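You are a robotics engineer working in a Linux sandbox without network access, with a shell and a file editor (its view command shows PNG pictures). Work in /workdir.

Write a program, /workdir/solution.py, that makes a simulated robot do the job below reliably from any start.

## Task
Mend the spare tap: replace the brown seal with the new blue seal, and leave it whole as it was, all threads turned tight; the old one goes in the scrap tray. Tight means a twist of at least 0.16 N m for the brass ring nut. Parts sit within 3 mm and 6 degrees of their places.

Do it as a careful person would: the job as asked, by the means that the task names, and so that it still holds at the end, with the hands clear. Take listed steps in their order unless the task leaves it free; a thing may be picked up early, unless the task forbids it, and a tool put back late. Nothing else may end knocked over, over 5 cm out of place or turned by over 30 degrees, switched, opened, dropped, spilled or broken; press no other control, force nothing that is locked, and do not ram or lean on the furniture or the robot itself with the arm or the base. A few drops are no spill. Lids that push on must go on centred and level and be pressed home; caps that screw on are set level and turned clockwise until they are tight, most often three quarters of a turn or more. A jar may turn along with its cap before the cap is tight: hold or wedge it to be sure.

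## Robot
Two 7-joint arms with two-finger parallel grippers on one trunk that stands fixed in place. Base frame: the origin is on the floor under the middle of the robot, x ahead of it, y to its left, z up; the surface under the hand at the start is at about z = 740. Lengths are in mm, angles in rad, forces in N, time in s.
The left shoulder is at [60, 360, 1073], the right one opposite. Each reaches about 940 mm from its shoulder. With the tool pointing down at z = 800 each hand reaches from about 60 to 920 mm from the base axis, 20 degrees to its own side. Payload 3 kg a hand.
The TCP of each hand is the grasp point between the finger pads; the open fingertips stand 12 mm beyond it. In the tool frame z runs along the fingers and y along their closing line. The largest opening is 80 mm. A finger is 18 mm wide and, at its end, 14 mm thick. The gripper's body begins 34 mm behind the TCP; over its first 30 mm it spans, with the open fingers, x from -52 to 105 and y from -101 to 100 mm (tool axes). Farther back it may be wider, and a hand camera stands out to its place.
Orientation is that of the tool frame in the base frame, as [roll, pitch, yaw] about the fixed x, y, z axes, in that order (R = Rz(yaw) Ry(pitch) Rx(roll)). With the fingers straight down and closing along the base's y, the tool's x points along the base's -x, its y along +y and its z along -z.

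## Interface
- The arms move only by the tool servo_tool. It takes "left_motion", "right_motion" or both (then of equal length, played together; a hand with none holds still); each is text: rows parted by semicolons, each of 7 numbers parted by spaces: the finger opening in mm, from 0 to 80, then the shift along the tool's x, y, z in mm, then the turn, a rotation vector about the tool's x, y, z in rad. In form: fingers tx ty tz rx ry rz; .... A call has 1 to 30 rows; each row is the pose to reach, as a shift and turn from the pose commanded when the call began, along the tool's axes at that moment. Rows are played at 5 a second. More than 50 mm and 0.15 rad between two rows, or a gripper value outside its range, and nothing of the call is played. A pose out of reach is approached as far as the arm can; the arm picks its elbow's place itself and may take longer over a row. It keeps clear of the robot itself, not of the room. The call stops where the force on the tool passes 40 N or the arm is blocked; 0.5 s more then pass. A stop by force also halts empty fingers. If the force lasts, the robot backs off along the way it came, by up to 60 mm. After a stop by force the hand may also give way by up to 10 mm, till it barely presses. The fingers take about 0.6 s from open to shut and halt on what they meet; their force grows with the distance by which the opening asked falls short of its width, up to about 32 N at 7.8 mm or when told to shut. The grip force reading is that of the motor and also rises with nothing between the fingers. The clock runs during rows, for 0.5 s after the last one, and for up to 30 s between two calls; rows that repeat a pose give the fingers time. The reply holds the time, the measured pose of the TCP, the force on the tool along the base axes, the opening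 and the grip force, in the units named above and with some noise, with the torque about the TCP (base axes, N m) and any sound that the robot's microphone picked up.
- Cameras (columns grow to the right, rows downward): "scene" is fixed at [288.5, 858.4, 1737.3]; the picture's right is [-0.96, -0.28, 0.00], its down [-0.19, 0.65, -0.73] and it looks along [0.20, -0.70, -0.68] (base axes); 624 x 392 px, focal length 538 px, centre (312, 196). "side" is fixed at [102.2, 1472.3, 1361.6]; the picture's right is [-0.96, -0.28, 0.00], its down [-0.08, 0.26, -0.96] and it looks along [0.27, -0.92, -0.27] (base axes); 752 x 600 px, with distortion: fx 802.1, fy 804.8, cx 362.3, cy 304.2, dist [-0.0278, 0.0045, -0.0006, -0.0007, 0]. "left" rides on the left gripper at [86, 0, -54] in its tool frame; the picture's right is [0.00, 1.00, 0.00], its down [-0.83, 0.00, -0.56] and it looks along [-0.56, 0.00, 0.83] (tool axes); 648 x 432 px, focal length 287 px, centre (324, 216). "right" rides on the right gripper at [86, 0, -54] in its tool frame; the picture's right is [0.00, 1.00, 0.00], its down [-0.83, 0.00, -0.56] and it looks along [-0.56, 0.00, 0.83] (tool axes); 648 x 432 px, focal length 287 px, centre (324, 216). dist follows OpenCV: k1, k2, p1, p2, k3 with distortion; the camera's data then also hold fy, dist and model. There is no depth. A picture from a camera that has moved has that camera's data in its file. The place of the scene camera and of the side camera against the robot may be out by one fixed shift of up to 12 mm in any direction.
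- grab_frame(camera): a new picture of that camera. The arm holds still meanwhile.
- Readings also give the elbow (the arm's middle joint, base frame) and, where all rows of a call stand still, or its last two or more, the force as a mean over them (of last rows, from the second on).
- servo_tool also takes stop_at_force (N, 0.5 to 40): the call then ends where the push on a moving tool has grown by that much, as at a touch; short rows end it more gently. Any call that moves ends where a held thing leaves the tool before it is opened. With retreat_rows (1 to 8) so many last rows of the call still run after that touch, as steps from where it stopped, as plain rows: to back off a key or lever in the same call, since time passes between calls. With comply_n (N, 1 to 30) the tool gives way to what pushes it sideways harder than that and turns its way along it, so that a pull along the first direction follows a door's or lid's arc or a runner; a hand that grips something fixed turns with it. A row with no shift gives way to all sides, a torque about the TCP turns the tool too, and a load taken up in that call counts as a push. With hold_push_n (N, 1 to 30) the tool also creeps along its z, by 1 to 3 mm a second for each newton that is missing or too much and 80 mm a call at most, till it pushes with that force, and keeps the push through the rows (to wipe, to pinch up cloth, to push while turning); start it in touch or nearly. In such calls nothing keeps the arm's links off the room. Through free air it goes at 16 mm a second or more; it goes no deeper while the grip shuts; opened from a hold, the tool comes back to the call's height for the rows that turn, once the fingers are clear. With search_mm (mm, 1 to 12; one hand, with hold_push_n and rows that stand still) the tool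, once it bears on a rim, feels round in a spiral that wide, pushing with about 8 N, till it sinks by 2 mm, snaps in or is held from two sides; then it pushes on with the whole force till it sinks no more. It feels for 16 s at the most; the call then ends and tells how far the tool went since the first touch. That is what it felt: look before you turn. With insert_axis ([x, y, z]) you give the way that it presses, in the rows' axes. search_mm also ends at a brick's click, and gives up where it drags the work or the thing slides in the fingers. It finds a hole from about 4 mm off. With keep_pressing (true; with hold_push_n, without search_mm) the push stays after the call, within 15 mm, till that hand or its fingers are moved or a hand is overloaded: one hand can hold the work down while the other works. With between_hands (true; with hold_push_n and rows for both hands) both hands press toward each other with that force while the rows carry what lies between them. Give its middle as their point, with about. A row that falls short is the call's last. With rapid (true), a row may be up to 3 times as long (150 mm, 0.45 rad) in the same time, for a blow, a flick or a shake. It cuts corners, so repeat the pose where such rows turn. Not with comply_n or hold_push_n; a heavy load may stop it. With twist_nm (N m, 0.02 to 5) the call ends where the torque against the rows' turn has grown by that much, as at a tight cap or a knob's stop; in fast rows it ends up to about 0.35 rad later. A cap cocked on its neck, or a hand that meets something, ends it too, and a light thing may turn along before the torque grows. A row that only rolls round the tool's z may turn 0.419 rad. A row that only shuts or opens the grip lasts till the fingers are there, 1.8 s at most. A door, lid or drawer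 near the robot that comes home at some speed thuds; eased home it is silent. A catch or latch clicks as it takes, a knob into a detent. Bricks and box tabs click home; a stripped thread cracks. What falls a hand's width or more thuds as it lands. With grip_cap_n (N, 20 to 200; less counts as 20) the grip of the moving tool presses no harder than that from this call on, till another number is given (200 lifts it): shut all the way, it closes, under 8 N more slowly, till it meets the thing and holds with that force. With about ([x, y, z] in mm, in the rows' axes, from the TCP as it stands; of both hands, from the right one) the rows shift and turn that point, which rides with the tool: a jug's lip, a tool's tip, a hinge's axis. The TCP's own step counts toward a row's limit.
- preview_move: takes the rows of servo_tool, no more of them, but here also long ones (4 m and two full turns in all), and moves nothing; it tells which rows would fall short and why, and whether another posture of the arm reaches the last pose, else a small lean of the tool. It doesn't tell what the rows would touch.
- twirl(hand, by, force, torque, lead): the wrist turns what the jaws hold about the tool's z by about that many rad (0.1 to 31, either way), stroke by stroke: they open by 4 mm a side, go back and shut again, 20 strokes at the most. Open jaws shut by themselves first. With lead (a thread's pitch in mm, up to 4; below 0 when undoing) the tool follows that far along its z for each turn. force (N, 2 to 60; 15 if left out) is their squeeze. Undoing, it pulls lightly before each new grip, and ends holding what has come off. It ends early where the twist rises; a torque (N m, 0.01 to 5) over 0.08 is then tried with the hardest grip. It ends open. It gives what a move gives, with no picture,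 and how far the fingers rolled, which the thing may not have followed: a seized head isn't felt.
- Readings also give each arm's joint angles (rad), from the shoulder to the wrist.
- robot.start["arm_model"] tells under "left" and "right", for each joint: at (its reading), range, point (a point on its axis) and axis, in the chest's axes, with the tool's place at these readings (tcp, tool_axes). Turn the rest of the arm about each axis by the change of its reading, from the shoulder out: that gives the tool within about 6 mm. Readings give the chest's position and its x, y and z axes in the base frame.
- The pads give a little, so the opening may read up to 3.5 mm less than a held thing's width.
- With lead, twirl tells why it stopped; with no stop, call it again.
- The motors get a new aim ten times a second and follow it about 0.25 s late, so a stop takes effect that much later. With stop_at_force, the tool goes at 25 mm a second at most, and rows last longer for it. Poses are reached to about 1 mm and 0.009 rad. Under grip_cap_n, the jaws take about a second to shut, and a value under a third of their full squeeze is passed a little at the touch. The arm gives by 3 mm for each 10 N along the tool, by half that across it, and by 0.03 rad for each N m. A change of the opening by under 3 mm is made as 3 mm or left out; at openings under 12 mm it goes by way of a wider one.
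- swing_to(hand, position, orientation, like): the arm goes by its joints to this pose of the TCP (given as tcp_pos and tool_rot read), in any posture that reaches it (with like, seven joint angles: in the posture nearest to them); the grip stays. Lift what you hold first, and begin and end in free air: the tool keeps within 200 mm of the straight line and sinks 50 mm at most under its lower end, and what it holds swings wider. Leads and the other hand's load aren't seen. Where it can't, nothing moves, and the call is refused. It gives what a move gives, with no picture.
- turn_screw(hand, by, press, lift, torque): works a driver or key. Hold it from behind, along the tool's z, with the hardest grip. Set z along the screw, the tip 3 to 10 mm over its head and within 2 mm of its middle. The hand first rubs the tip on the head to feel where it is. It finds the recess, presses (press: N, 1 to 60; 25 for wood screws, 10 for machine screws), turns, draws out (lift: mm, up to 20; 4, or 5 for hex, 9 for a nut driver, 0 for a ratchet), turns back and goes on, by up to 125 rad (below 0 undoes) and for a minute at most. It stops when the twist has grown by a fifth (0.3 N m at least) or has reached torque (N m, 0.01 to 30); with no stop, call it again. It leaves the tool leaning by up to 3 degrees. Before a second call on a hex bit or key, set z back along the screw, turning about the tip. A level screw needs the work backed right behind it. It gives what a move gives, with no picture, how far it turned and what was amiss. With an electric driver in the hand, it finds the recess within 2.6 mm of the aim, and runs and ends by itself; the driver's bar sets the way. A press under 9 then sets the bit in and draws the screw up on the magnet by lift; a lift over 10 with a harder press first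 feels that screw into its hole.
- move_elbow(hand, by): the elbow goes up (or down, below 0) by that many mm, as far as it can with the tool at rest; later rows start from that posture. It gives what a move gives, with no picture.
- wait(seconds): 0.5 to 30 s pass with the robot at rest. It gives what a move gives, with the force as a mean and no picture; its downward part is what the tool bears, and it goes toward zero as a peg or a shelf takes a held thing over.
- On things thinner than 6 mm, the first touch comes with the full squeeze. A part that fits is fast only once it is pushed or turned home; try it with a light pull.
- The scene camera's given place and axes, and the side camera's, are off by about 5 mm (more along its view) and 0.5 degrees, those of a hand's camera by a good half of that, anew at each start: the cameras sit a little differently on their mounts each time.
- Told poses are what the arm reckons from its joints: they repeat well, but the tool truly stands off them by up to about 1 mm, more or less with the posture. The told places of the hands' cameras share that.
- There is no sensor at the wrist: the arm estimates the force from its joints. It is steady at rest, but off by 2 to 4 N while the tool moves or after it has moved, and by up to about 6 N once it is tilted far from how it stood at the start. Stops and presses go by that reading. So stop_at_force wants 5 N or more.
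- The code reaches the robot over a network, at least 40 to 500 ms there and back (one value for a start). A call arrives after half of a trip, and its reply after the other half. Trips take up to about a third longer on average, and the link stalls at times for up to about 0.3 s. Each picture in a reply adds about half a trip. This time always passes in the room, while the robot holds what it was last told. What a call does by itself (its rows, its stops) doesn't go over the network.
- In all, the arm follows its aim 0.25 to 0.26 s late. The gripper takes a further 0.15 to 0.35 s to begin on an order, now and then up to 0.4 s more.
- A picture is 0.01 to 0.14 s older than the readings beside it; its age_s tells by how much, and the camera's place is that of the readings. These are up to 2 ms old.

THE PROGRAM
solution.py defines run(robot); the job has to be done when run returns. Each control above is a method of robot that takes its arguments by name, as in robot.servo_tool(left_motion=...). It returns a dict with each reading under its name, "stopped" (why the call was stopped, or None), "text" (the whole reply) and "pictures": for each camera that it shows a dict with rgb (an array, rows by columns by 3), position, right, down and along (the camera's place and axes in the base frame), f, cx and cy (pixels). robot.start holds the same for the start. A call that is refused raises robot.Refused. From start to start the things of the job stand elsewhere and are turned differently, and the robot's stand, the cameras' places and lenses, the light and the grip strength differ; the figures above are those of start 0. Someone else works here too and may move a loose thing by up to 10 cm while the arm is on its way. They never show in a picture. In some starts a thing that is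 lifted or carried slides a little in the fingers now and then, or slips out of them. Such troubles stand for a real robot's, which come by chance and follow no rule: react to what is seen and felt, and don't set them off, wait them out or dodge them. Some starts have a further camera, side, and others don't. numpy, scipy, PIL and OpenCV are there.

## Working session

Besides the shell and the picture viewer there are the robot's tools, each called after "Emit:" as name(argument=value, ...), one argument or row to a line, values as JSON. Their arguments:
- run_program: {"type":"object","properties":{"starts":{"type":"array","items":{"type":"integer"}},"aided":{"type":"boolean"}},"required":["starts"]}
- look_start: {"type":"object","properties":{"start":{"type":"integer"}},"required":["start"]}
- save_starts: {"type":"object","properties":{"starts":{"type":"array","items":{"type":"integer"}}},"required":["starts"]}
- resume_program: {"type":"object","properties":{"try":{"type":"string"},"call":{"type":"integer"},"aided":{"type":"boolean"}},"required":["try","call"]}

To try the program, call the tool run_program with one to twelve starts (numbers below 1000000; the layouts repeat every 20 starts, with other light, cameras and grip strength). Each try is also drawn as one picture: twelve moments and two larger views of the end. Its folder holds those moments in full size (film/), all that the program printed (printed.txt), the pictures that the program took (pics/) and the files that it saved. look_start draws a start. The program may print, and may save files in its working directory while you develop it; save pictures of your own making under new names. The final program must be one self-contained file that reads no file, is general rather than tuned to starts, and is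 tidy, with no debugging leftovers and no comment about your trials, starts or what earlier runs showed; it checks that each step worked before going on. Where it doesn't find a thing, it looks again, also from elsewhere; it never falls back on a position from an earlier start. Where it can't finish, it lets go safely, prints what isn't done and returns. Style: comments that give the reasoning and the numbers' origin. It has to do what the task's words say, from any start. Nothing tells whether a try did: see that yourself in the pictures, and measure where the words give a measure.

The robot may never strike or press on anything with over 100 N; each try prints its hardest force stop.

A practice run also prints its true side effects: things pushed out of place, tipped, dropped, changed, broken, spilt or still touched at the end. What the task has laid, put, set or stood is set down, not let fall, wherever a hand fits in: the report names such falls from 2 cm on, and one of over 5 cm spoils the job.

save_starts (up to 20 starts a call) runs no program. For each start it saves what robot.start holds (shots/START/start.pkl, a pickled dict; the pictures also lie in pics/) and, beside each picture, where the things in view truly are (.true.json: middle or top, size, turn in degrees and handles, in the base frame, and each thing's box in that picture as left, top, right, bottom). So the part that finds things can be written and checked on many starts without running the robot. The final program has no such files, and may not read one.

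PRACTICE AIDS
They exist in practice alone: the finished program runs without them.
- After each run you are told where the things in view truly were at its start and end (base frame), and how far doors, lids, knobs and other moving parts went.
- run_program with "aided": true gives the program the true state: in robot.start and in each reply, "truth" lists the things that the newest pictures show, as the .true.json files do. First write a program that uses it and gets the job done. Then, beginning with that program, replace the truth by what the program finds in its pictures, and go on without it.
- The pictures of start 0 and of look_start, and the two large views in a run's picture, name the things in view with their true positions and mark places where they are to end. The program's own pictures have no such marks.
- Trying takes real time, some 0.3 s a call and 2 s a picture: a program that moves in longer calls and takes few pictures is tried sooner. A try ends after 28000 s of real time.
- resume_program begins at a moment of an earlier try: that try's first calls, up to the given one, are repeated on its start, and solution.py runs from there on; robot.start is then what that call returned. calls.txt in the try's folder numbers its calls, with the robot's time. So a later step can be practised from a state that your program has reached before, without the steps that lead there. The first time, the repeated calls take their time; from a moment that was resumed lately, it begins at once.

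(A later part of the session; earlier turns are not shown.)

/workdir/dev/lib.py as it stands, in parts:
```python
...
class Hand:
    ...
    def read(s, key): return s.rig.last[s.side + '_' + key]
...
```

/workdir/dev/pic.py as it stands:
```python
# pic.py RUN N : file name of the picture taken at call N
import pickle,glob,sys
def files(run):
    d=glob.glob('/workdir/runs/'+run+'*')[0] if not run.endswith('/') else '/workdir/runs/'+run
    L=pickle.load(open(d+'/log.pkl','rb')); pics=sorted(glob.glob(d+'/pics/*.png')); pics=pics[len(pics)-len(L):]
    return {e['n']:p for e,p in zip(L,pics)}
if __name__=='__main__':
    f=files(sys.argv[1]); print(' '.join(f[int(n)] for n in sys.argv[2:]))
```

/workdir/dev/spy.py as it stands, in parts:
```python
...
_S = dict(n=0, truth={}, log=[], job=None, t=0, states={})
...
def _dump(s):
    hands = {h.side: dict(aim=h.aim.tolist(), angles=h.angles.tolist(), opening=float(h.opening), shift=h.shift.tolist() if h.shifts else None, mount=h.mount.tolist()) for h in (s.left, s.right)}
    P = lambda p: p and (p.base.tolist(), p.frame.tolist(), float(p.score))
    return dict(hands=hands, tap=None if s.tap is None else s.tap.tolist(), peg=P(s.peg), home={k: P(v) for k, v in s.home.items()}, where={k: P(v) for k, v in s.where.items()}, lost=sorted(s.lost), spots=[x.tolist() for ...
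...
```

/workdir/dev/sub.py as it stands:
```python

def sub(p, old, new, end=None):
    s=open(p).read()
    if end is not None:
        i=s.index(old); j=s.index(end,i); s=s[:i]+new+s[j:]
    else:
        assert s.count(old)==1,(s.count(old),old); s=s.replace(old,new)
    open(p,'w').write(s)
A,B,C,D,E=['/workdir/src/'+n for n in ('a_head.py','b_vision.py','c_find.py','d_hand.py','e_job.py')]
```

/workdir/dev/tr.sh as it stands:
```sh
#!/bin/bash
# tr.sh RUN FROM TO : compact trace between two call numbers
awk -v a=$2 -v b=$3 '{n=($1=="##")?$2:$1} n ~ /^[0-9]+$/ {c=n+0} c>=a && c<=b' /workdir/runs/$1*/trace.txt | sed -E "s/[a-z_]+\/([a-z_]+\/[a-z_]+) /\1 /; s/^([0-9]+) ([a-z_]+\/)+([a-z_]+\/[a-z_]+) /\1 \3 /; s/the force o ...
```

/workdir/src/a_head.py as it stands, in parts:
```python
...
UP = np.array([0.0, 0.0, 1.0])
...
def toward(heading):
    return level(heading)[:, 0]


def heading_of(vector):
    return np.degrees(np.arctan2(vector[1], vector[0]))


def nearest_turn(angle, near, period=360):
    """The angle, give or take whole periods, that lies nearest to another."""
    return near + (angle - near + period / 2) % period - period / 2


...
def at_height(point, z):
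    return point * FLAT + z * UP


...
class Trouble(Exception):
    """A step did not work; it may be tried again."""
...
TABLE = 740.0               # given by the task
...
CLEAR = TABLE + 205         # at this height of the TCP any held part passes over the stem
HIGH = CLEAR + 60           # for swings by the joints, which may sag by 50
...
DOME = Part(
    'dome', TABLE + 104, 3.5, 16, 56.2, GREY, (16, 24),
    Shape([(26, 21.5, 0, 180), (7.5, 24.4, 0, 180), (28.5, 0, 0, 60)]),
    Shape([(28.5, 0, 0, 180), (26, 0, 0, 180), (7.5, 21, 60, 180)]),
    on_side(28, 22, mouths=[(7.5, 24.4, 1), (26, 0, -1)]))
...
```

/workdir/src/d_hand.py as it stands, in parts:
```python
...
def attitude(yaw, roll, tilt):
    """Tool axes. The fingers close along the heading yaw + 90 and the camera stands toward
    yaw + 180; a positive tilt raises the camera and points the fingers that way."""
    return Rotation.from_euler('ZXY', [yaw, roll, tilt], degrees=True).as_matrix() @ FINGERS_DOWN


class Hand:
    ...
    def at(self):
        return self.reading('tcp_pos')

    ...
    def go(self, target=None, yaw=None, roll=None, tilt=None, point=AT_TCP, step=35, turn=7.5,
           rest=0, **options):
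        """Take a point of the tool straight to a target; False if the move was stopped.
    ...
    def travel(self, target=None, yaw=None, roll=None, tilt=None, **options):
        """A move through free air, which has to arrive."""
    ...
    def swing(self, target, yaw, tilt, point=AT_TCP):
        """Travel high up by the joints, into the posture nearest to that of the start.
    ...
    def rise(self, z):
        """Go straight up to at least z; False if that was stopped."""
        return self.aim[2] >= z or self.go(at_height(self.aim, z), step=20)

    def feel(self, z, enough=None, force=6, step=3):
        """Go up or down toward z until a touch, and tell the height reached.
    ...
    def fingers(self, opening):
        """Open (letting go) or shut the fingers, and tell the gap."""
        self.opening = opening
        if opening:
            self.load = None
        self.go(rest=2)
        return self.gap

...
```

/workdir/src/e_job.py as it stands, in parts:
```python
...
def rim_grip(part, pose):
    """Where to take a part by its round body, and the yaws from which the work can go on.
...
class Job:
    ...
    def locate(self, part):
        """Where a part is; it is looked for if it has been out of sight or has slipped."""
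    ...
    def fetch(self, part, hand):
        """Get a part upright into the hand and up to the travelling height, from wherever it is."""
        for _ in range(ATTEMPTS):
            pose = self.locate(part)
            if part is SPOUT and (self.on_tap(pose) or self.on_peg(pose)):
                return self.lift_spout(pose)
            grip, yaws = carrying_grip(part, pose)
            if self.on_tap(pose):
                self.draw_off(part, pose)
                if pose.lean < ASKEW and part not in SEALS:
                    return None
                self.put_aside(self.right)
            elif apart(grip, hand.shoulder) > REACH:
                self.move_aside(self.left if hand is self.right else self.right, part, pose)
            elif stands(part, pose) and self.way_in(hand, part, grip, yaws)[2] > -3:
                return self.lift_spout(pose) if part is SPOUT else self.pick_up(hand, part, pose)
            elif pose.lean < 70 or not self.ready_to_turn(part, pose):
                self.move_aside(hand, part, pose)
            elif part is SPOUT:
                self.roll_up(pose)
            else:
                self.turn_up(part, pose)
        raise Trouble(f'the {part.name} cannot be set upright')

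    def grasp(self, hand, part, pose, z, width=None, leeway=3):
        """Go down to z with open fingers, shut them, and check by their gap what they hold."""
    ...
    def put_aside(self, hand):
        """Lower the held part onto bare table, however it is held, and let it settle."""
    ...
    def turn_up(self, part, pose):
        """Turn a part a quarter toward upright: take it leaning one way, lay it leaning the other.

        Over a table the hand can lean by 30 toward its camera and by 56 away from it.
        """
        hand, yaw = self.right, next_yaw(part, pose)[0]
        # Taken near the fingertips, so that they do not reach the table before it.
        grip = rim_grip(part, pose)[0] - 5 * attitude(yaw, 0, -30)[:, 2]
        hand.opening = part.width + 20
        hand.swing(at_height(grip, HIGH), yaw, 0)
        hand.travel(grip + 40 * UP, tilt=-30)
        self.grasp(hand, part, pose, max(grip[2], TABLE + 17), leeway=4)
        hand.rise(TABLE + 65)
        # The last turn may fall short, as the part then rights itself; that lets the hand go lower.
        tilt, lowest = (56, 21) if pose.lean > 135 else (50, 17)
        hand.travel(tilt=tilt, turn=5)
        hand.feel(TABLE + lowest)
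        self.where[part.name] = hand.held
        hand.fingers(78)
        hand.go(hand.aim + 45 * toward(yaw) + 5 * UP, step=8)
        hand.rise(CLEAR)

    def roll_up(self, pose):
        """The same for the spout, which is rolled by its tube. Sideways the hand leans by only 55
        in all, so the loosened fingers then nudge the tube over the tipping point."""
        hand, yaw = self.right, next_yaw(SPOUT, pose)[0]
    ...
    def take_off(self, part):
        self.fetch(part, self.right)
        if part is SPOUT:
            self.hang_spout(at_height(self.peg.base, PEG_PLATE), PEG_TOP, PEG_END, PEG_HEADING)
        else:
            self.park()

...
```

```bash
cd /workdir && python dev/mk.py && grep -vE "^  @" runs/099_start113/printed.txt | head -20; grep -E "^  @.*dome" runs/099_start113/printed.txt | head -8; grep -E "^  @.*dome" runs/099_start113/printed.txt | awk '{for(i=1;i<=NF;i++) if($i=="lean") print $(i+1)}' | cut -d/ -f2 | sort -n | uniq -c; n=$(grep -m1 "turn_up/swing/rise" runs/099_start113/trace.txt | cut -d' ' -f1); bash dev/tr.sh 099_start113 $n $((n+14)) 150; grep -l "turn_up" runs/*/trace.txt | tr '\n' ' '
```

```text
  DROP @212 spout fetch/lift_spout/rise [  21. -202.  945.]
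Trying to put on the spout: the spout slipped out of the fingers.
  DROP @279 dome put_on/travel [-17. -27. 945.]
Trying to put on the dome: the dome slipped out of the fingers.
Trying to put on the dome: the dome cannot be set upright.
Trying to put on the dome: the dome cannot be set upright.
Trying to put on the dome: the dome cannot be set upright.
Trying to put on the dome: the dome cannot be set upright.
Trying to put on the dome: the dome cannot be set upright.
Trying to put on the dome: the dome cannot be set upright.
Trying to put on the dome: the dome cannot be set upright.
Trying to put on the dome: the dome cannot be set upright.
Trying to put on the dome: the dome cannot be set upright.
Not done: put on the dome; put on the handle; swing the spout back; swing the lever back; take the hand away.
t=5514 calls=2400
  @297 dome at [-180. -185.  763.] err [ 1.1 -0.  -1.2] lean 177/180 head 0/71 score 0.76
  @320 dome at [-301.  -39.  764.] err [-0.3  0.7  0.4] lean 178/180 head -0/40 score 0.70
  @343 dome at [-336.   -8.  763.] err [ 0.4  0.8 -1.4] lean 177/180 head 0/25 score 0.73
  @366 dome at [-300.  -39.  763.] err [ 36.5 -31.1  -1.1] lean 177/180 head 0/25 score 0.74
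  @389 dome at [-328.   -5.  763.] err [ 0.2  0.6 -1.2] lean 177/180 head 0/-21 score 0.74
  @412 dome at [-299.  -39.  763.] err [ 0.7 -0.8 -1. ] lean 177/180 head 0/-51 score 0.74
  @435 dome at [-331.   -6.  762.] err [ 1.1  0.5 -1.5] lean 176/180 head 0/-66 score 0.74
  @458 dome at [-300.  -40.  763.] err [ 0.2 -0.2 -0.9] lean 177/180 head 0/-96 score 0.75
     90 180
321 swing/rise r t756 [-276.1 -84.4 1005.5] [119.1 -0. 3.1] F [-1.3 0.8 -0.7] gap 78.3 E17,-375,1396 
322 turn_up/swing r t760 [-302.8 -37.6 1005.1] [-45.1 0.3 0. ] F [0.2 0.3 1.7] gap 78.3 E-44,-275,1369 {'position': [381.9193762560268, -136.522578937
323 swing/travel r t761 [-302.9 -36.7 1005.2] [-45. -0.4 0. ] F [0. -0.3 1.4] gap 78.3 E-42,-274,1371 
324 turn_up/travel r t763 [-303.7 -36.9 796.2] [-44.9 -0.3 -30. ] F [-0.4 1.6 -1.2] gap 78.3 E21,-126,1298 
325 grasp/feel r t767 [-303.6 -37.5 757.4] [-44.8 -0.3 -29.9] F [-0.7 0.3 -0.3] gap 78.3 E43,-102,1273 {f8} 
326 grasp/fingers r t769 [-303.7 -37.5 757.4] [-44.8 -0.2 -29.9] F [-0.8 0.2 -0.4] gap 55.9 E43,-102,1273 
327 turn_up/rise r t770 [-303.6 -38. 805.3] [-44.8 -0.3 -29.9] F [-0.6 0.5 -1.7] gap 55.9 E16,-132,1302 
328 turn_up/travel r t775 [-303.5 -36.9 805.6] [-44.8 -0.3 56.2] F [1.2 -0.1 2. ] gap 55.9 E226,-205,1307 
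329 turn_up/feel r t778 [-303.6 -37.7 773.1] [-44.8 -0.3 56.1] F [0.7 -0.9 1.5] gap 55.9 E241,-187,1282 {f6} r13 TOUCH 
330 turn_up/feel r t779 [-303.6 -37.8 773.1] [-44.8 -0.3 56.1] F [0.4 -1.4 1.7] gap 55.9 E241,-187,1282 {f6} r2 TOUCH 
331 turn_up/fingers r t781 [-303.6 -37.7 773.1] [-44.7 -0.3 56.1] F [-0.1 -1. 1.1] gap 77.9 E241,-187,1282 
332 fetch/turn_up r t783 [-271.9 -69.9 778.3] [-44.8 -0.3 56.1] F [2.5 0.2 1.1] gap 77.9 E258,-194,1273 
333 turn_up/rise r t786 [-271.6 -69. 944.7] [-44.7 -0.4 56. ] F [-0.1 -2.1 0.2] gap 77.9 E170,-289,1371 
334 swing/rise r t787 [-270.9 -68.9 1004.7] [-44.8 -0.3 56.1] F [0.8 -0.7 -2.5] gap 77.9 E143,-344,1388 
335 overview/swing r t792 [-136.1 59.8 1083.7] [0. -0.1 26.1] F [1. -2.5 0.7] gap 77.9 E233,-280,1337 {'position': [548.5101484480182, -39.34892154569
runs/065_start2/trace.txt runs/065_start3/trace.txt runs/068_start37/trace.txt runs/080_start55/trace.txt runs/087_start67/trace.txt runs/090_start85/trace.txt runs/094_start104/trace.txt runs/099_start113/trace.txt 
```

```bash
cd /workdir && for f in runs/0[6-9]*/printed.txt; do case $f in *099_start113*) continue;; esac; grep -E "@[0-9]+ (dome|ring nut) at" $f | awk -v f=$(basename $(dirname $f)) '{for(i=1;i<=NF;i++) if($i=="lean") s=s" "$2":"$(i+1)} END{if(s~/\/(1[0-9][0-9]|[5-9][0-9])/) print f, s}'; done; ls dev/*.py | tr '\n' ' '; python dev/pic.py 099_start113 1860 1862 2>/dev/null
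```

```text
064_start5  dome:0/0 ring:180/180
dev/an.py dev/b_vision_old.py dev/base.py dev/cam.py dev/data.py dev/e1.py dev/e10.py dev/e11.py dev/e12.py dev/e13.py dev/e14.py dev/e15.py dev/e16.py dev/e2.py dev/e20.py dev/e21.py dev/e22.py dev/e23.py dev/e24.py dev/e25.py dev/e26.py dev/e27.py dev/e28.py dev/e29.py dev/e3.py dev/e4.py dev/e5.py dev/e6.py dev/e7.py dev/e8.py dev/e9.py dev/ev.py dev/f1.py dev/f2.py dev/f3.py dev/falls.py dev/g1.py dev/h1.py dev/h10.py dev/h11.py dev/h12.py dev/h2.py dev/h3.py dev/h4.py dev/h5.py dev/h6.py dev/h7.py dev/h8.py dev/h9.py dev/hist.py dev/kin.py dev/lab.py dev/lib.py dev/ls.py dev/mk.py dev/mont.py dev/p1.py dev/pic.py dev/shapes.py dev/slips.py dev/spy.py dev/sub.py dev/tru.py dev/v0.py dev/x1.py dev/x10.py dev/x11.py dev/x12.py dev/x13.py dev/x14.py dev/x2.py dev/x3.py dev/x4.py dev/x5.py dev/x6.py dev/x7.py dev/x8.py dev/x9.py dev/x_silent.py /workdir/runs/099_start113/pics/458_right.png /workdir/runs/099_start113/pics/460_right.png
```

```bash
cd /workdir && python - <<'EOF'
exec(open('dev/sub.py').read())
sub(E, '''        grip = rim_grip(part, pose)[0] - 5 * attitude(yaw, 0, -30)[:, 2]
''', '''        grip = pose.base if part is DOME else rim_grip(part, pose)[0]
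        grip = grip - 5 * attitude(yaw, 0, -30)[:, 2]
''')
sub(E, '''        hand.feel(TABLE + lowest)
        self.where[part.name] = hand.held
''', '''        hand.feel(TABLE + lowest)
        self.where[part.name] = hand.held
        if part is DOME:
            # It is too top-heavy to lie on its side. So it is held lightly, and rolled on over its
            # rim: first with a drag along the table, then down past its tipping point.
            hand.fingers(DOME.width - 2)
            hand.go(hand.aim + 14 * toward(yaw) - 3 * UP, step=2)
            hand.go(at_height(hand.aim + 10 * toward(yaw), TABLE + lowest), step=2)
''')
sub(E, '''        raise Trouble(f'the {part.name} cannot be set upright')
''', '''        self.setbacks += ATTEMPTS // 2          # much more of the same would not help
        raise Trouble(f'the {part.name} cannot be set upright')
''')
EOF
cat > dev/x_flip.py <<'EOF'


def flip(job, part):
    hand = job.right
    for _ in range(2):
        pose = job.locate(part)
        if pose.lean > 135: return
        yaw = -45 if pose.lean < 30 else nearest_turn(heading_of(pose.axis) + 180, 0)
        grip = pose.at(0, 0, part.face[1] / 2) - 5 * attitude(yaw, 0, -30)[:, 2]
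        if pose.lean > 30: yaw = nearest_turn(yaw + 180, 45); grip = pose.at(0, 0, part.face[1] / 2)
        hand.opening = part.width + 20
        hand.swing(at_height(grip, HIGH), yaw, 0)
        hand.travel(grip + 40 * UP, tilt=-30)
        job.grasp(hand, part, pose, max(grip[2], TABLE + 17), leeway=4)
        hand.rise(TABLE + 65); hand.travel(tilt=56, turn=5); hand.feel(TABLE + 21)
        job.where[part.name] = hand.held
        hand.fingers(78); hand.go(hand.aim + 45 * toward(yaw) + 5 * UP, step=8); hand.rise(CLEAR)


def experiment(job, spy):
    global ATTEMPTS
    ATTEMPTS = 4
    hand = job.right
    for part in PARTS:
        job.fetch(part, hand)
        job.put_aside(hand)
        flip(job, part)
        _S['states'][_S['n']] = ('flipped ' + part.name, _dump(job))
        print('flipped at call', _S['n'])
        try: job.take_off(part); print(part.name, 'parked')
        except Trouble as t: print('TROUBLE', t); return
PARTS = [DOME]
EOF
python dev/mk.py 087_start56 "take off the dome" dev/x_flip.py
```

```text
call 44 take off the dome
```

Emit:
resume_program(
  try="087_start56",
  call=44,
  aided=true,
)

```text
start 56: the program ran to its end; ended at 267 s after 86 calls; force stops 0; side effects: none; picture: runs/100_start56/film.png
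truly, at the start (base frame, mm): foot gasket middle [685.0, -150.0, 777.0], turned -90.0 degrees; foot flange middle [685.0, -150.0, 785.0], turned -90.0 degrees; blue seal middle [501.0, -15.0, 756.0], turned -73.0 degrees; swivel spout middle [621.0, -105.0, 839.0], turned 145.0 degrees; slip ring middle [685.0, -149.0, 840.0], turned -90.0 degrees; dome cover middle [685.0, -150.0, 856.0], turned -90.0 degrees; chrome handle middle [685.0, -187.0, 887.0], turned -90.0 degrees; brown seal middle [685.0, -150.0, 795.0], turned -90.0 degrees; scrap top [755.0, 60.0, 744.0], turned -90.0 degrees; clear housing middle [565.0, 430.0, 804.0], turned -90.0 degrees; blue knob middle [575.0, 340.0, 753.0], turned -90.0 degrees; swan neck spout middle [675.0, 330.0, 810.0], turned -90.0 degrees; ring rest middle [480.0, 52.0, 746.0], turned -73.0 degrees; clear housing middle [665.0, 430.0, 804.0], turned -90.0 degrees; scrap tray middle [755.0, 60.0, 751.0], turned -90.0 degrees; clear housing middle [765.0, 430.0, 804.0], turned -90.0 degrees
truly, at the end (base frame, mm): foot gasket middle [685.0, -150.0, 777.0], turned -90.0 degrees; foot flange middle [685.0, -150.0, 785.0], turned -90.0 degrees; blue seal middle [501.0, -15.0, 756.0], turned -73.0 degrees; swivel spout middle [621.0, -105.0, 839.0], turned 145.0 degrees; slip ring middle [685.0, -149.0, 840.0], turned -90.0 degrees; valve cartridge middle [685.0, -150.0, 853.0], turned -90.0 degrees; brass ring nut middle [685.0, -150.0, 852.0], turned -90.0 degrees; dome cover middle [535.0, -394.0, 752.0], turned 124.0 degrees; chrome handle middle [535.0, -506.0, 758.0], turned -90.0 degrees; brown seal middle [685.0, -150.0, 795.0], turned -90.0 degrees; scrap top [755.0, 60.0, 744.0], turned -90.0 degrees;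 clear housing middle [565.0, 430.0, 804.0], turned -90.0 degrees; clear housing middle [665.0, 430.0, 804.0], turned -90.0 degrees; blue knob middle [575.0, 340.0, 753.0], turned -90.0 degrees; swan neck spout middle [675.0, 330.0, 810.0], turned -90.0 degrees; clear housing middle [765.0, 430.0, 804.0], turned -90.0 degrees
  @67 dome at [-300.   39.  740.] err [0.5 0.1 0. ] lean 0/0 head -0/124 score 0.71
  @90 dome at [-289.   26.  766.] err [-0.3 -1.6  2. ] lean 173/180 head -0/-32 score 0.66
flipped at call 90
  @116 dome at [-280.   18.  740.] err [0.4 0.1 0. ] lean 0/0 head 0/124 score 0.73
dome parked
t=267 calls=130
```

```bash
cd /workdir; grep -E "turn_up|flip(ped)? |@|put_aside" runs/100_start56/trace.txt | grep -v swing | sed -E "s/experiment\///; s/the force on the tool changed.*/TOUCH/; s/ +/ /g" | cut -c1-150 | head -60
```

```text
51 put_aside/travel r t96 [-299.9 39.8 929.5] [0.4 0.2 0. ] F [-0.1 2.2 0.1] Tz -0.05 gap 55.5 E70,-325,1398 
52 put_aside/travel r t97 [-299.9 39.7 830.9] [-0. 0.2 0.1] F [-0.4 0.1 -1.7] Tz 0.02 gap 55.5 E168,-301,1375 
53 put_aside/feel r t102 [-299.5 39.6 766.2] [-0.1 0.3 0.1] F [-1.4 1.4 -0.4] Tz -0.01 gap 55.5 E226,-274,1340 {'stop_at_force': 6} 
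54 put_aside/feel r t104 [-299.2 39.8 756.2] [-0.1 0.2 0.1] F [-2.3 0.8 -1.3] Tz -0.03 gap 55.5 E235,-267,1333 {'stop_at_force': 6} r4 TOUCH
55 put_aside/feel r t106 [-299.1 39.8 756.2] [-0.1 0.2 0.1] F [-2.4 0.7 -0.6] Tz -0.02 gap 55.5 E235,-267,1333 {'stop_at_force': 6} r1 TOUCH
56 put_aside/fingers r t107 [-299.1 39.8 756.2] [-0.1 0.2 0.1] F [-2.1 0.8 -0.7] Tz -0.02 gap 78.5 E235,-267,1333 
57 put_aside/rise r t110 [-299.2 39.5 945.1] [-0.1 0.3 -0. ] F [-1.2 0. -1.9] Tz 0.06 gap 78.5 E57,-327,1398 
 @67 dome at [-300. 39. 740.] err [0.5 0.1 0. ] lean 0/0 head -0/124 score 0.71
79 flip r t159 [-268.5 8.5 775.3] [-45. 0.2 55.8] F [-2.5 -0.6 2.7] Tz 0.08 gap 78.5 E250,-177,1265 
 @90 dome at [-289. 26. 766.] err [-0.3 -1.6 2. ] lean 173/180 head -0/-32 score 0.66
flipped at call 90
94 take_off/fetch/turn_up/travel r t191 [-290. 28.7 810.8] [-45. 0.3 -30.2] F [-3.2 2.9 -3.6] Tz 0.05 gap 78.5 E31,-136,1309 
95 take_off/fetch/turn_up/grasp/feel r t195 [-289.6 29.2 771. ] [-45. 0.3 -30. ] F [-1.6 1.9 -0.5] Tz 0.12 gap 78.5 E51,-111,1284 {'stop_at_force': 8}
96 take_off/fetch/turn_up/grasp/fingers r t197 [-289.8 29. 770.1] [-45. 0.3 -30. ] F [-0.7 2.2 -1.2] Tz 0.01 gap 55.2 E53,-110,1284 
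97 take_off/fetch/turn_up/rise r t198 [-290.6 28.5 805.2] [-45. 0.3 -30. ] F [-2.1 1.3 -2.3] Tz -0.02 gap 55.2 E34,-133,1306 
98 take_off/fetch/turn_up/travel r t202 [-290.1 28.9 804.9] [-44.8 0.2 56.1] F [-3. -1.9 1.4] Tz -0.15 gap 55.2 E230,-201,1302 
99 take_off/fetch/turn_up/feel r t206 [-289.7 28.7 770.5] [-44.8 0.1 56.1] F [-1.9 -1.4 4.5] Tz -0.02 gap 55.2 E241,-174,1272 {'stop_at_force': 6} r14
100 take_off/fetch/turn_up/feel r t207 [-289.7 28.8 770.4] [-44.8 0.2 56.1] F [-2.2 -1.3 3.3] Tz 0.06 gap 55.2 E241,-173,1272 {'stop_at_force': 6} r2 
101 take_off/fetch/turn_up/fingers r t209 [-289.7 28.8 770.3] [-44.9 0.2 56.1] F [-2.1 -1. 3. ] Tz 0.06 gap 55.6 E241,-173,1272 
102 take_off/fetch/turn_up r t211 [-280.1 19.5 769. ] [-44.8 0.2 56.3] F [-3.2 -1.3 8.2] Tz -0.22 gap 55.6 E248,-175,1266 
103 take_off/fetch/turn_up r t213 [-272.1 11.7 762.8] [-44.8 0.3 56.2] F [-0.3 -1.8 6.4] Tz -0.12 gap 55.8 E254,-175,1258 
104 take_off/fetch/turn_up/fingers r t215 [-271.9 11.5 762.8] [-44.8 0.1 56.1] F [-2.6 -1.7 1.6] Tz -0.08 gap 77.7 E254,-175,1258 
105 take_off/fetch/turn_up r t217 [-241.4 -20.3 765.3] [-44.8 0.1 56.1] F [-2.4 -1.3 1.5] Tz -0.12 gap 77.7 E273,-183,1246 
106 take_off/fetch/turn_up/rise r t220 [-241.8 -20.7 944.9] [-45. 0.1 55.8] F [-1.8 -0.7 2.7] Tz -0.12 gap 77.7 E188,-263,1356 
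 @116 dome at [-280. 18. 740.] err [0.4 0.1 0. ] lean 0/0 head 0/124 score 0.73
```

```bash
cd /workdir && sed -i 's/^PARTS = .*/PARTS = [DOME, NUT]/' dev/x_flip.py && python dev/mk.py 088_start70 "take off the dome" dev/x_flip.py; for s in 087_start5{6,7,8,9} 087_start6? 088_start*; do :; done; for d in runs/087_* runs/088_*; do echo -n "$(basename $d):$(grep -m1 -E 'draw_off/grasp/fingers' $d/trace.txt | grep -oE 'gap [0-9.]+') "; done
```

```text
call 44 take off the dome
087_start56:gap 37.6 087_start57:gap 37.7 087_start58:gap 37.7 087_start59:gap 37.6 087_start60:gap 37.7 087_start61:gap 37.6 087_start62:gap 37.6 087_start63:gap 37.6 087_start64:gap 37.8 087_start65:gap 37.6 087_start66:gap 37.7 087_start67:gap 37.8 088_start68:gap 37.4 088_start69:gap 37.6 088_start70:gap 37.6 088_start71:gap 37.8 088_start72:gap 37.6 088_start73:gap 37.5 088_start74:gap 37.7 088_start75:gap 37.7 088_start76:gap 37.8 088_start77:gap 37.7 088_start78:gap 37.6 088_start79:gap 37.6 
```

Emit:
resume_program(
  try="088_start70",
  call=44,
  aided=true,
)

```text
start 70: the program ran to its end; ended at 625 s after 190 calls; force stops 0; side effects: none; picture: runs/101_start70/film.png
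truly, at the start (base frame, mm): foot gasket middle [735.0, -50.0, 777.0], turned -90.0 degrees; foot flange middle [735.0, -50.0, 785.0], turned -90.0 degrees; blue seal middle [536.0, 96.0, 756.0], turned -87.0 degrees; swivel spout middle [671.0, -5.0, 839.0], turned 145.0 degrees; slip ring middle [735.0, -50.0, 840.0], turned -90.0 degrees; dome cover middle [735.0, -50.0, 856.0], turned -90.0 degrees; chrome handle middle [735.0, -87.0, 887.0], turned -90.0 degrees; brown seal middle [735.0, -50.0, 795.0], turned -90.0 degrees; scrap top [805.0, 160.0, 744.0], turned -90.0 degrees; clear housing middle [615.0, 530.0, 804.0], turned -90.0 degrees; swan neck spout middle [725.0, 429.0, 810.0], turned -90.0 degrees; blue knob middle [625.0, 440.0, 753.0], turned -90.0 degrees; clear housing middle [715.0, 530.0, 804.0], turned -90.0 degrees; ring rest middle [531.0, 166.0, 746.0], turned -87.0 degrees; clear housing middle [815.0, 530.0, 804.0], turned -90.0 degrees; scrap tray middle [805.0, 160.0, 751.0], turned -90.0 degrees
truly, at the end (base frame, mm): foot gasket middle [735.0, -50.0, 777.0], turned -90.0 degrees; foot flange middle [735.0, -50.0, 785.0], turned -90.0 degrees; blue seal middle [536.0, 96.0, 756.0], turned -87.0 degrees; swivel spout middle [670.0, -6.0, 839.0], turned 146.0 degrees; slip ring middle [736.0, -50.0, 840.0], turned -86.0 degrees; valve cartridge middle [735.0, -50.0, 853.0], turned -90.0 degrees; brass ring nut middle [427.0, -203.0, 765.0], turned -134.0 degrees; dome cover middle [585.0, -295.0, 752.0], turned 124.0 degrees; chrome handle middle [585.0, -407.0, 758.0], turned -90.0 degrees; brown seal middle [735.0, -50.0, 795.0], turned -90.0 degrees; scrap top [805.0, 160.0, 744.0], turned -90.0 degrees; leaflet middle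 [968.0, -84.0, 873.0], turned -90.0 degrees; clear housing middle [615.0, 530.0, 804.0], turned -90.0 degrees; blue knob middle [625.0, 440.0, 753.0], turned -90.0 degrees; clear housing middle [715.0, 530.0, 804.0], turned -90.0 degrees; swan neck spout middle [725.0, 429.0, 810.0], turned -90.0 degrees
  @67 dome at [-300. -160.  740.] err [-1.   0.8  0. ] lean 0/0 head -0/124 score 0.81
  @90 dome at [-282. -178.  765.] err [0.  0.4 0.5] lean 178/180 head -0/-34 score 0.77
flipped at call 90
  @116 dome at [-273. -183.  740.] err [0.4 0.4 0. ] lean 0/0 head 0/124 score 0.81
dome parked
  @192 ring nut at [-299. -159.  740.] err [-0.6  1.   0.5] lean 0/0 head -0/165 score 0.81
  @232 ring nut at [ 112. -111.  747.] err [426.2  42.4 -12.6] lean 51/90 head 78/-134 score 0.61
Traceback (most recent call last):
  File "solution.py", line 743, in call
    self.reply = getattr(self.robot, tool)(**arguments)
                 ~~~~~~~~~~~~~~~~~~~~~~~~~^^^^^^^^^^^^^
  File "solution.py", line 1812, in f
    r = getattr(s.r, tool)(**kw); _S['n'] += 1
Refused: it found no way there; nothing moved

The above exception was the direct cause of the following exception:

Traceback (most recent call last):
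  File "solution.py", line 1880, in run
    else: _resume(spy)
          ~~~~~~~^^^^^
  File "solution.py", line 1887, in _resume
    if 'experiment' in globals(): return experiment(job, spy)
                                         ~~~~~~~~~~^^^^^^^^^^
  File "solution.py", line 1917, in experiment
    flip(job, part)
    ~~~~^^^^^^^^^^^
  File "solution.py", line 1902, in flip
    hand.swing(at_height(grip, HIGH), yaw, 0)
    ~~~~~~~~~~^^^^^^^^^^^^^^^^^^^^^^^^^^^^^^^
  File "solution.py", line 821, in swing
    self.call('swing_to', hand=self.side, position=(target - axes @ point).tolist(),
    ~~~~~~~~~^^^^^^^^^^^^^^^^^^^^^^^^^^^^^^^^^^^^^^^^^^^^^^^^^^^^^^^^^^^^^^^^^^^^^^^
  File "solution.py", line 745, in call
    raise Trouble(f'the robot refused a move ({refusal})') from refusal
<run_path>.Trouble: the robot refused a move (it found no way there; nothing moved)
t=624 calls=233
```

```bash
cd /workdir; grep -E "turn_up|@|flipped" runs/101_start70/trace.txt | grep -v swing | sed -E "s/experiment\///; s/take_off\/fetch\///; s/\{'stop.*/T/; s/ +/ /g" | cut -c1-130 | head -60
```

```text
 @67 dome at [-300. -160. 740.] err [-1. 0.8 0. ] lean 0/0 head -0/124 score 0.81
 @90 dome at [-282. -178. 765.] err [0. 0.4 0.5] lean 178/180 head -0/-34 score 0.77
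flipped at call 90
94 turn_up/travel r t192 [-282.6 -176.1 809. ] [-44.7 0.1 -30. ] F [-0.1 0.9 1.2] Tz 0.18 gap 78.4 E120,-157,1321 
95 turn_up/grasp/feel r t195 [-282.5 -175.7 768.8] [-44.7 0.1 -30. ] F [0.5 1.8 0.2] Tz 0.28 gap 78.4 E140,-126,1287 T
96 turn_up/grasp/fingers r t198 [-282.7 -175.6 768.9] [-44.8 -0. -29.9] F [ 0.6 1.4 -0.2] Tz 0.24 gap 55.2 E140,-127,1287 
97 turn_up/rise r t199 [-282.9 -176.1 804.6] [-44.8 -0. -29.9] F [ 0.3 1. -0.8] Tz 0.11 gap 55.2 E117,-149,1315 
98 turn_up/travel r t204 [-282.8 -175.6 804.8] [-45. 0.3 56.1] F [-0.6 0.9 0.3] Tz 0.25 gap 55.2 E276,-221,1275 
99 turn_up/feel r t207 [-283.1 -175.5 772.2] [-45. 0.3 56. ] F [0. 0.6 0.9] Tz 0.07 gap 55.2 E288,-201,1245 T
100 turn_up/feel r t208 [-283.2 -175.5 772.2] [-45. 0.3 56. ] F [-0.1 0. 0.5] Tz 0.09 gap 55.2 E288,-201,1245 T
101 turn_up/fingers r t210 [-283.1 -175.5 772.2] [-45.1 0.3 56.1] F [ 0. 0.2 -0.2] Tz 0.07 gap 55.7 E288,-201,1245 
102 turn_up r t212 [-273.1 -185.3 770.7] [-45. 0.2 56.2] F [-1. 0.7 6.1] Tz 0.14 gap 55.7 E295,-205,1236 
103 turn_up r t215 [-265. -193.4 762.7] [-45. 0.2 56.2] F [ 1.8 -1. 4.5] Tz 0.23 gap 55.8 E303,-207,1226 
104 turn_up/fingers r t217 [-265. -193.5 762.7] [-45. 0.2 56.1] F [0.2 0.6 0.8] Tz 0.15 gap 77.7 E303,-207,1226 
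105 turn_up r t219 [-233.8 -224.4 766.3] [-44.9 0.2 56. ] F [-1.4 -0.5 -0.7] Tz -0.2 gap 77.7 E321,-219,1208 
106 turn_up/rise r t222 [-234.1 -224.5 945.1] [-45. 0.2 56. ] F [-0.3 0.1 -0.4] Tz -0.19 gap 77.7 E250,-244,1312 
 @116 dome at [-273. -183. 740.] err [0.4 0.4 0. ] lean 0/0 head 0/124 score 0.81
 @192 ring nut at [-299. -159. 740.] err [-0.6 1. 0.5] lean 0/0 head -0/165 score 0.81
 @232 ring nut at [ 112. -111. 747.] err [426.2 42.4 -12.6] lean 51/90 head 78/-134 score 0.61
```

```bash
cd /workdir && grep -E "^(20[5-9]|2[123][0-9]) .*PIC" runs/101_start70/trace.txt | sed -E 's/ .*\/([a-z_]+)\/view.*/ \1/' | tr '\n' ';'; ns=$(grep -E "^(20[5-9]|2[123][0-9]) .*PIC" runs/101_start70/trace.txt | cut -d' ' -f1); python dev/mont.py /tmp/m.png 3 0.66 $(python dev/pic.py 101 $ns); cat src/c_find.py | sed -n 1,203p
```

```text
209 overview;211 look_down;213 look_round;215 look_round;219 overview;221 look_down;223 look_round;225 look_round;228 look_down;230 look_round;232 look_round;

def confirm(view, shape, belief, spread, along=np.eye(3), trust=1.5):
    """The believed pose, unless the picture clearly speaks for another one within spread.

    Dead reckoning from the last grip is finer than a fit (about 1 mm and 2 degrees), so it is
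    kept while the fit stays within trust (mm, and twice as many degrees) of it.
    """
    near = fit([view], shape, belief, np.minimum(spread, 1), along)
    wide = fit([view], shape, belief, spread, along)
    seen = wide if wide.score > near.score + 0.06 else near
    turn = np.degrees(Rotation.from_matrix(seen.frame @ belief.frame.T).magnitude())
    if seen.score < SEEN or max(np.linalg.norm(seen.base - belief.base), turn / 2) < trust:
        return belief._replace(score=seen.score)
    return seen


def best(poses, least=SEEN):
    return max((pose for pose in poses if pose and pose.score > least),
               key=lambda pose: pose.score, default=None)


def with_heading(views, part, pose, spread=180):
    """The pose, spun so that the part's lever or tube lies on the edges in the views."""
    spun = fit(views, Shape([], part.shape.rods), pose, (0, 0, 0, 0, 0, spread))
    return pose._replace(frame=spun.frame)


def circle(radius, count=36):
    angles = np.arange(count) * 2 * np.pi / count
    return radius * np.c_[np.cos(angles), np.sin(angles), np.zeros(count)]


def has_colour(view, part, pose):
    face = pose.base + (circle(part.face[0]) + part.face[1] * UP) @ pose.frame.T
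    if view.shows(face).mean() < 0.4:
        return False
    red, _, blue = view.colour(face)
    return part.colour[0] <= blue / (red + 1) < part.colour[1]


def tints(view):
    """Masks of the red and the blue pixels; the green terms keep orange wood out of the red."""
    red, green, blue = np.moveaxis(cv2.GaussianBlur(view.rgb, (0, 0), 0.7), 2, 0)
    total = red + green + blue + 30
    return ((red - 1.5 * green - np.maximum(green - blue, 0)) / total > 0.07,
            (blue - red) / total > 0.14)


def blobs(mask, least):
    """The pixels (column, row) of each patch of a mask with at least so many."""
    count, labels, stats, _ = cv2.connectedComponentsWithStats(mask.astype(np.uint8))
    return [np.argwhere(labels == k)[:, ::-1] for k in range(1, count) if stats[k, 4] >= least]


def new_edges(view, before):
    """Mask of the edges that an earlier view from the same pose lacks; shadows are too soft to
    count. The arm misses that pose by a pixel or two, which moves the bench but not the fingers."""
    pixels = np.dstack(np.indices(view.rgb.shape[:2])[::-1])
    old = cv2.dilate(before.edges(FINE), np.ones((3, 3)))
    bench = 2 * sample(old, before.project(view.on_level(pixels, TABLE)))
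    fingers = 0.6 * cv2.dilate(old, np.ones((7, 7)))
    mask = view.edges(FINE)[..., 2] > np.maximum(bench, fingers)[..., 2] + EDGE_FLOOR ** 2 / 2
    return ndimage.binary_opening(mask, np.ones((2, 2)))


def patches(mask, least):
    """The middles of the groups of at least so many pixels that lie close together in a mask."""
    groups = [blob[mask[blob[:, 1], blob[:, 0]] > 0]
              for blob in blobs(cv2.dilate(mask, np.ones((9, 9))), least)]
    return [group.mean(0) for group in groups if len(group) >= least]


def find_handle(view, z):
    """The handle with its underside at height z, by the half red, half blue dot on its top."""
    top = z + HANDLE.face[1]
    reds, blues = ([(view.on_level(blob.mean(0), top), len(blob)) for blob in blobs(mask, 6)]
                   for mask in tints(view))
    # The halves' middles lie 5 apart, and the lever points square to the line between them.
    guesses = [Pose(at_height((red + blue) / 2, z), level(heading_of(red - blue) - 90))
               for red, red_area in reds for blue, blue_area in blues
               if 2.5 < apart(red, blue) < 9 and 0.25 < red_area / blue_area < 4]
    # The fit leaves the distance free, as an uncalibrated camera may be 8 off along its view.
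    rays = [Rotation.align_vectors([guess.base + HANDLE.face[1] * UP - view.eye], [UP])[0]
            for guess in guesses]
    pose = best(fit([view], Shape(HANDLE.shape.circles), guess, (2, 2, 8, 0, 0, 0), ray.as_matrix())
                for guess, ray in zip(guesses, rays))
    return pose and pose._replace(
        base=at_height(view.on_level(view.project(pose.base + HANDLE.face[1] * UP), top), z))


def postures(part):
    """The ways in which a part may have come to lie, in groups, the likeliest first: the shape
    that it then shows, its frame, and the three turns that a fit has to allow for."""
    def all_round(shape, roll, pitch, turns):
        return [(shape, frame, turns) for frame in Rotation.from_euler(
            'ZYX', [(heading, pitch, roll) for heading in range(0, 360, 30)], True).as_matrix()]

    ends = [(Shape(shape.circles), roll) for shape, roll in ((part.shape, 0), (part.below, 180))
            if shape]
    if part is SPOUT:
        # Either way up, it rests on its sleeve and on the end of its tube; one may lie higher.
        yield all_round(part.shape, 0, 17, (8, 8, 15)) + all_round(part.below, 180, -14, (8, 8, 15))
        yield [each for pitch in (0, 30) for each in all_round(part.shape, 0, pitch, (10, 8, 15))]
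    else:
        yield [all_round(shape, roll, 0, (5, 5, 0))[0] for shape, roll in ends]
    if part.beside:
        # On its side, a lever or tube dips by about 6 degrees to touch the table.
        sides = [(90, 6), (-90, 6)] if part.shape.rods else [(90, 0)]
        yield [each for side in sides for each in all_round(part.beside, *side, (3, 15, 3))]
    # Propped on something, it may lean by any angle.
    yield [each for shape, roll in ends for lean in (25, 55)
           for each in all_round(shape, roll + lean, 0, (15, 15, 0))]


def looks(part, pose):
    """The shape that a part shows from above in this pose."""
    if part.beside and pose.lean > 70:
        return part.beside if pose.lean < 110 else part.below
    return part.shape


def with_rod(views, part, pose):
    """Any ring would pass for a part's round end, so its lever or tube has to show too."""
    if not (pose and part.shape.rods):
        return pose
    rod = fit(views, Shape([], looks(part, pose).rods[-1:]), pose, (1, 1, 1, 0, 0, 0))
    return pose._replace(score=min(pose.score, rod.score + 0.2))


def find_lying(views, part, middle, spread, along, allowed):
    """The best fit of a part in any posture, with its middle within spread of a point."""
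    def accept(shape, pose):
        likely = pose.lean > 70 or any(has_colour(view, part, pose) for view in views)
        return likely and allowed(shape, pose)

    found = Pose(middle)
    for group in postures(part):
        for shape, frame, turns in group:
            guess = Pose(middle - part.face[1] / 2 * frame[:, 2], frame)
            pose = fit(views, shape, guess, (*spread, *turns), along, frame, partial(accept, shape))
            if pose and pose.score > found.score - 0.15:
                if part.shape.rods and not shape.rods:
                    pose = with_heading(views, part, pose)
                whole = looks(part, pose)
                pose = fit(views, whole, pose, (2, 2, 2, 3, 3, 3), accept=partial(accept, whole))
                pose = with_rod(views, part, pose)
                found = pose if pose and pose.score > found.score else found
        if found.score > PLAIN:
            break
    return found


def overhang(part):
    """How far the middle of a part's length is from its axis."""
    return max((end[0] for _, end, _ in part.shape.rods), default=0) / 2


def sight_box(view, point, reach):
    """The middle, spread and axes of a search round a line of sight. One view does not tell
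    whether a thing lies on the table or on the block, so the search spans both heights."""
    middle = view.on_level(view.project(point), TABLE + 28)
    ray = view.eye - middle
    return middle, (reach, reach, 24), np.c_[np.eye(3)[:, :2], ray / ray[2]]


def find_from_afar(view, part, place, allowed):
    """The likeliest pose of a part that has been sighted at a place."""
    box = sight_box(view, place, 25 + 1.3 * overhang(part))
    return best([find_lying([view], part, *box, allowed)], GLIMPSED)


def settled(pose, floor):
    """A pose that is nearly flat on a level face, made exact."""
    if pose.lean > ASKEW / 2 or abs(floor - pose.base[2]) > 5:
        return pose
    return Pose(at_height(pose.base, floor), level(pose.heading), pose.score)


def find_on_post(views, part, foot, top):
    """A part on an upright post, anywhere from its foot to its top, or hanging askew on its rim."""
    def accept(pose):
        # Seen edge-on, a circle would fit any straight line.
        return (apart(pose.at(0, 0, part.face[1] / 2), foot) < POST_RADIUS - 2
                and pose.base[2] > foot[2] - 3
                and all(unit(view.eye - pose.base) @ pose.axis > (0.1 if part in SEALS else 0.25)
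                        and has_colour(view, part, pose) for view in views))

    rim = at_height(foot, min(top, POST_TOP))
    for view in views:
        view.post = rim
    circles, span = Shape(part.shape.circles), (top - foot[2]) / 2
    poses = [fit(views, circles, Pose(foot + span * UP), (1, 1, span, 4, 4, 0), accept=accept)]
    poses += [fit(views, circles, Pose(np.maximum(rim, foot) + 3 * UP, leaning(heading, 28)),
                  (12, 12, 12, 16, 16, 0), about=level(heading), accept=accept)
              for heading in range(0, 360, 45)]
    if part.shape.rods:
        poses = [fit(views, part.shape, with_heading(views, part, pose), (1, 1, 3, 3, 3, 3),
                     accept=accept) for pose in poses if pose]
    return best((with_rod(views, part, pose) for pose in poses),
                GLIMPSED if part is NEW_SEAL else SEEN)
```

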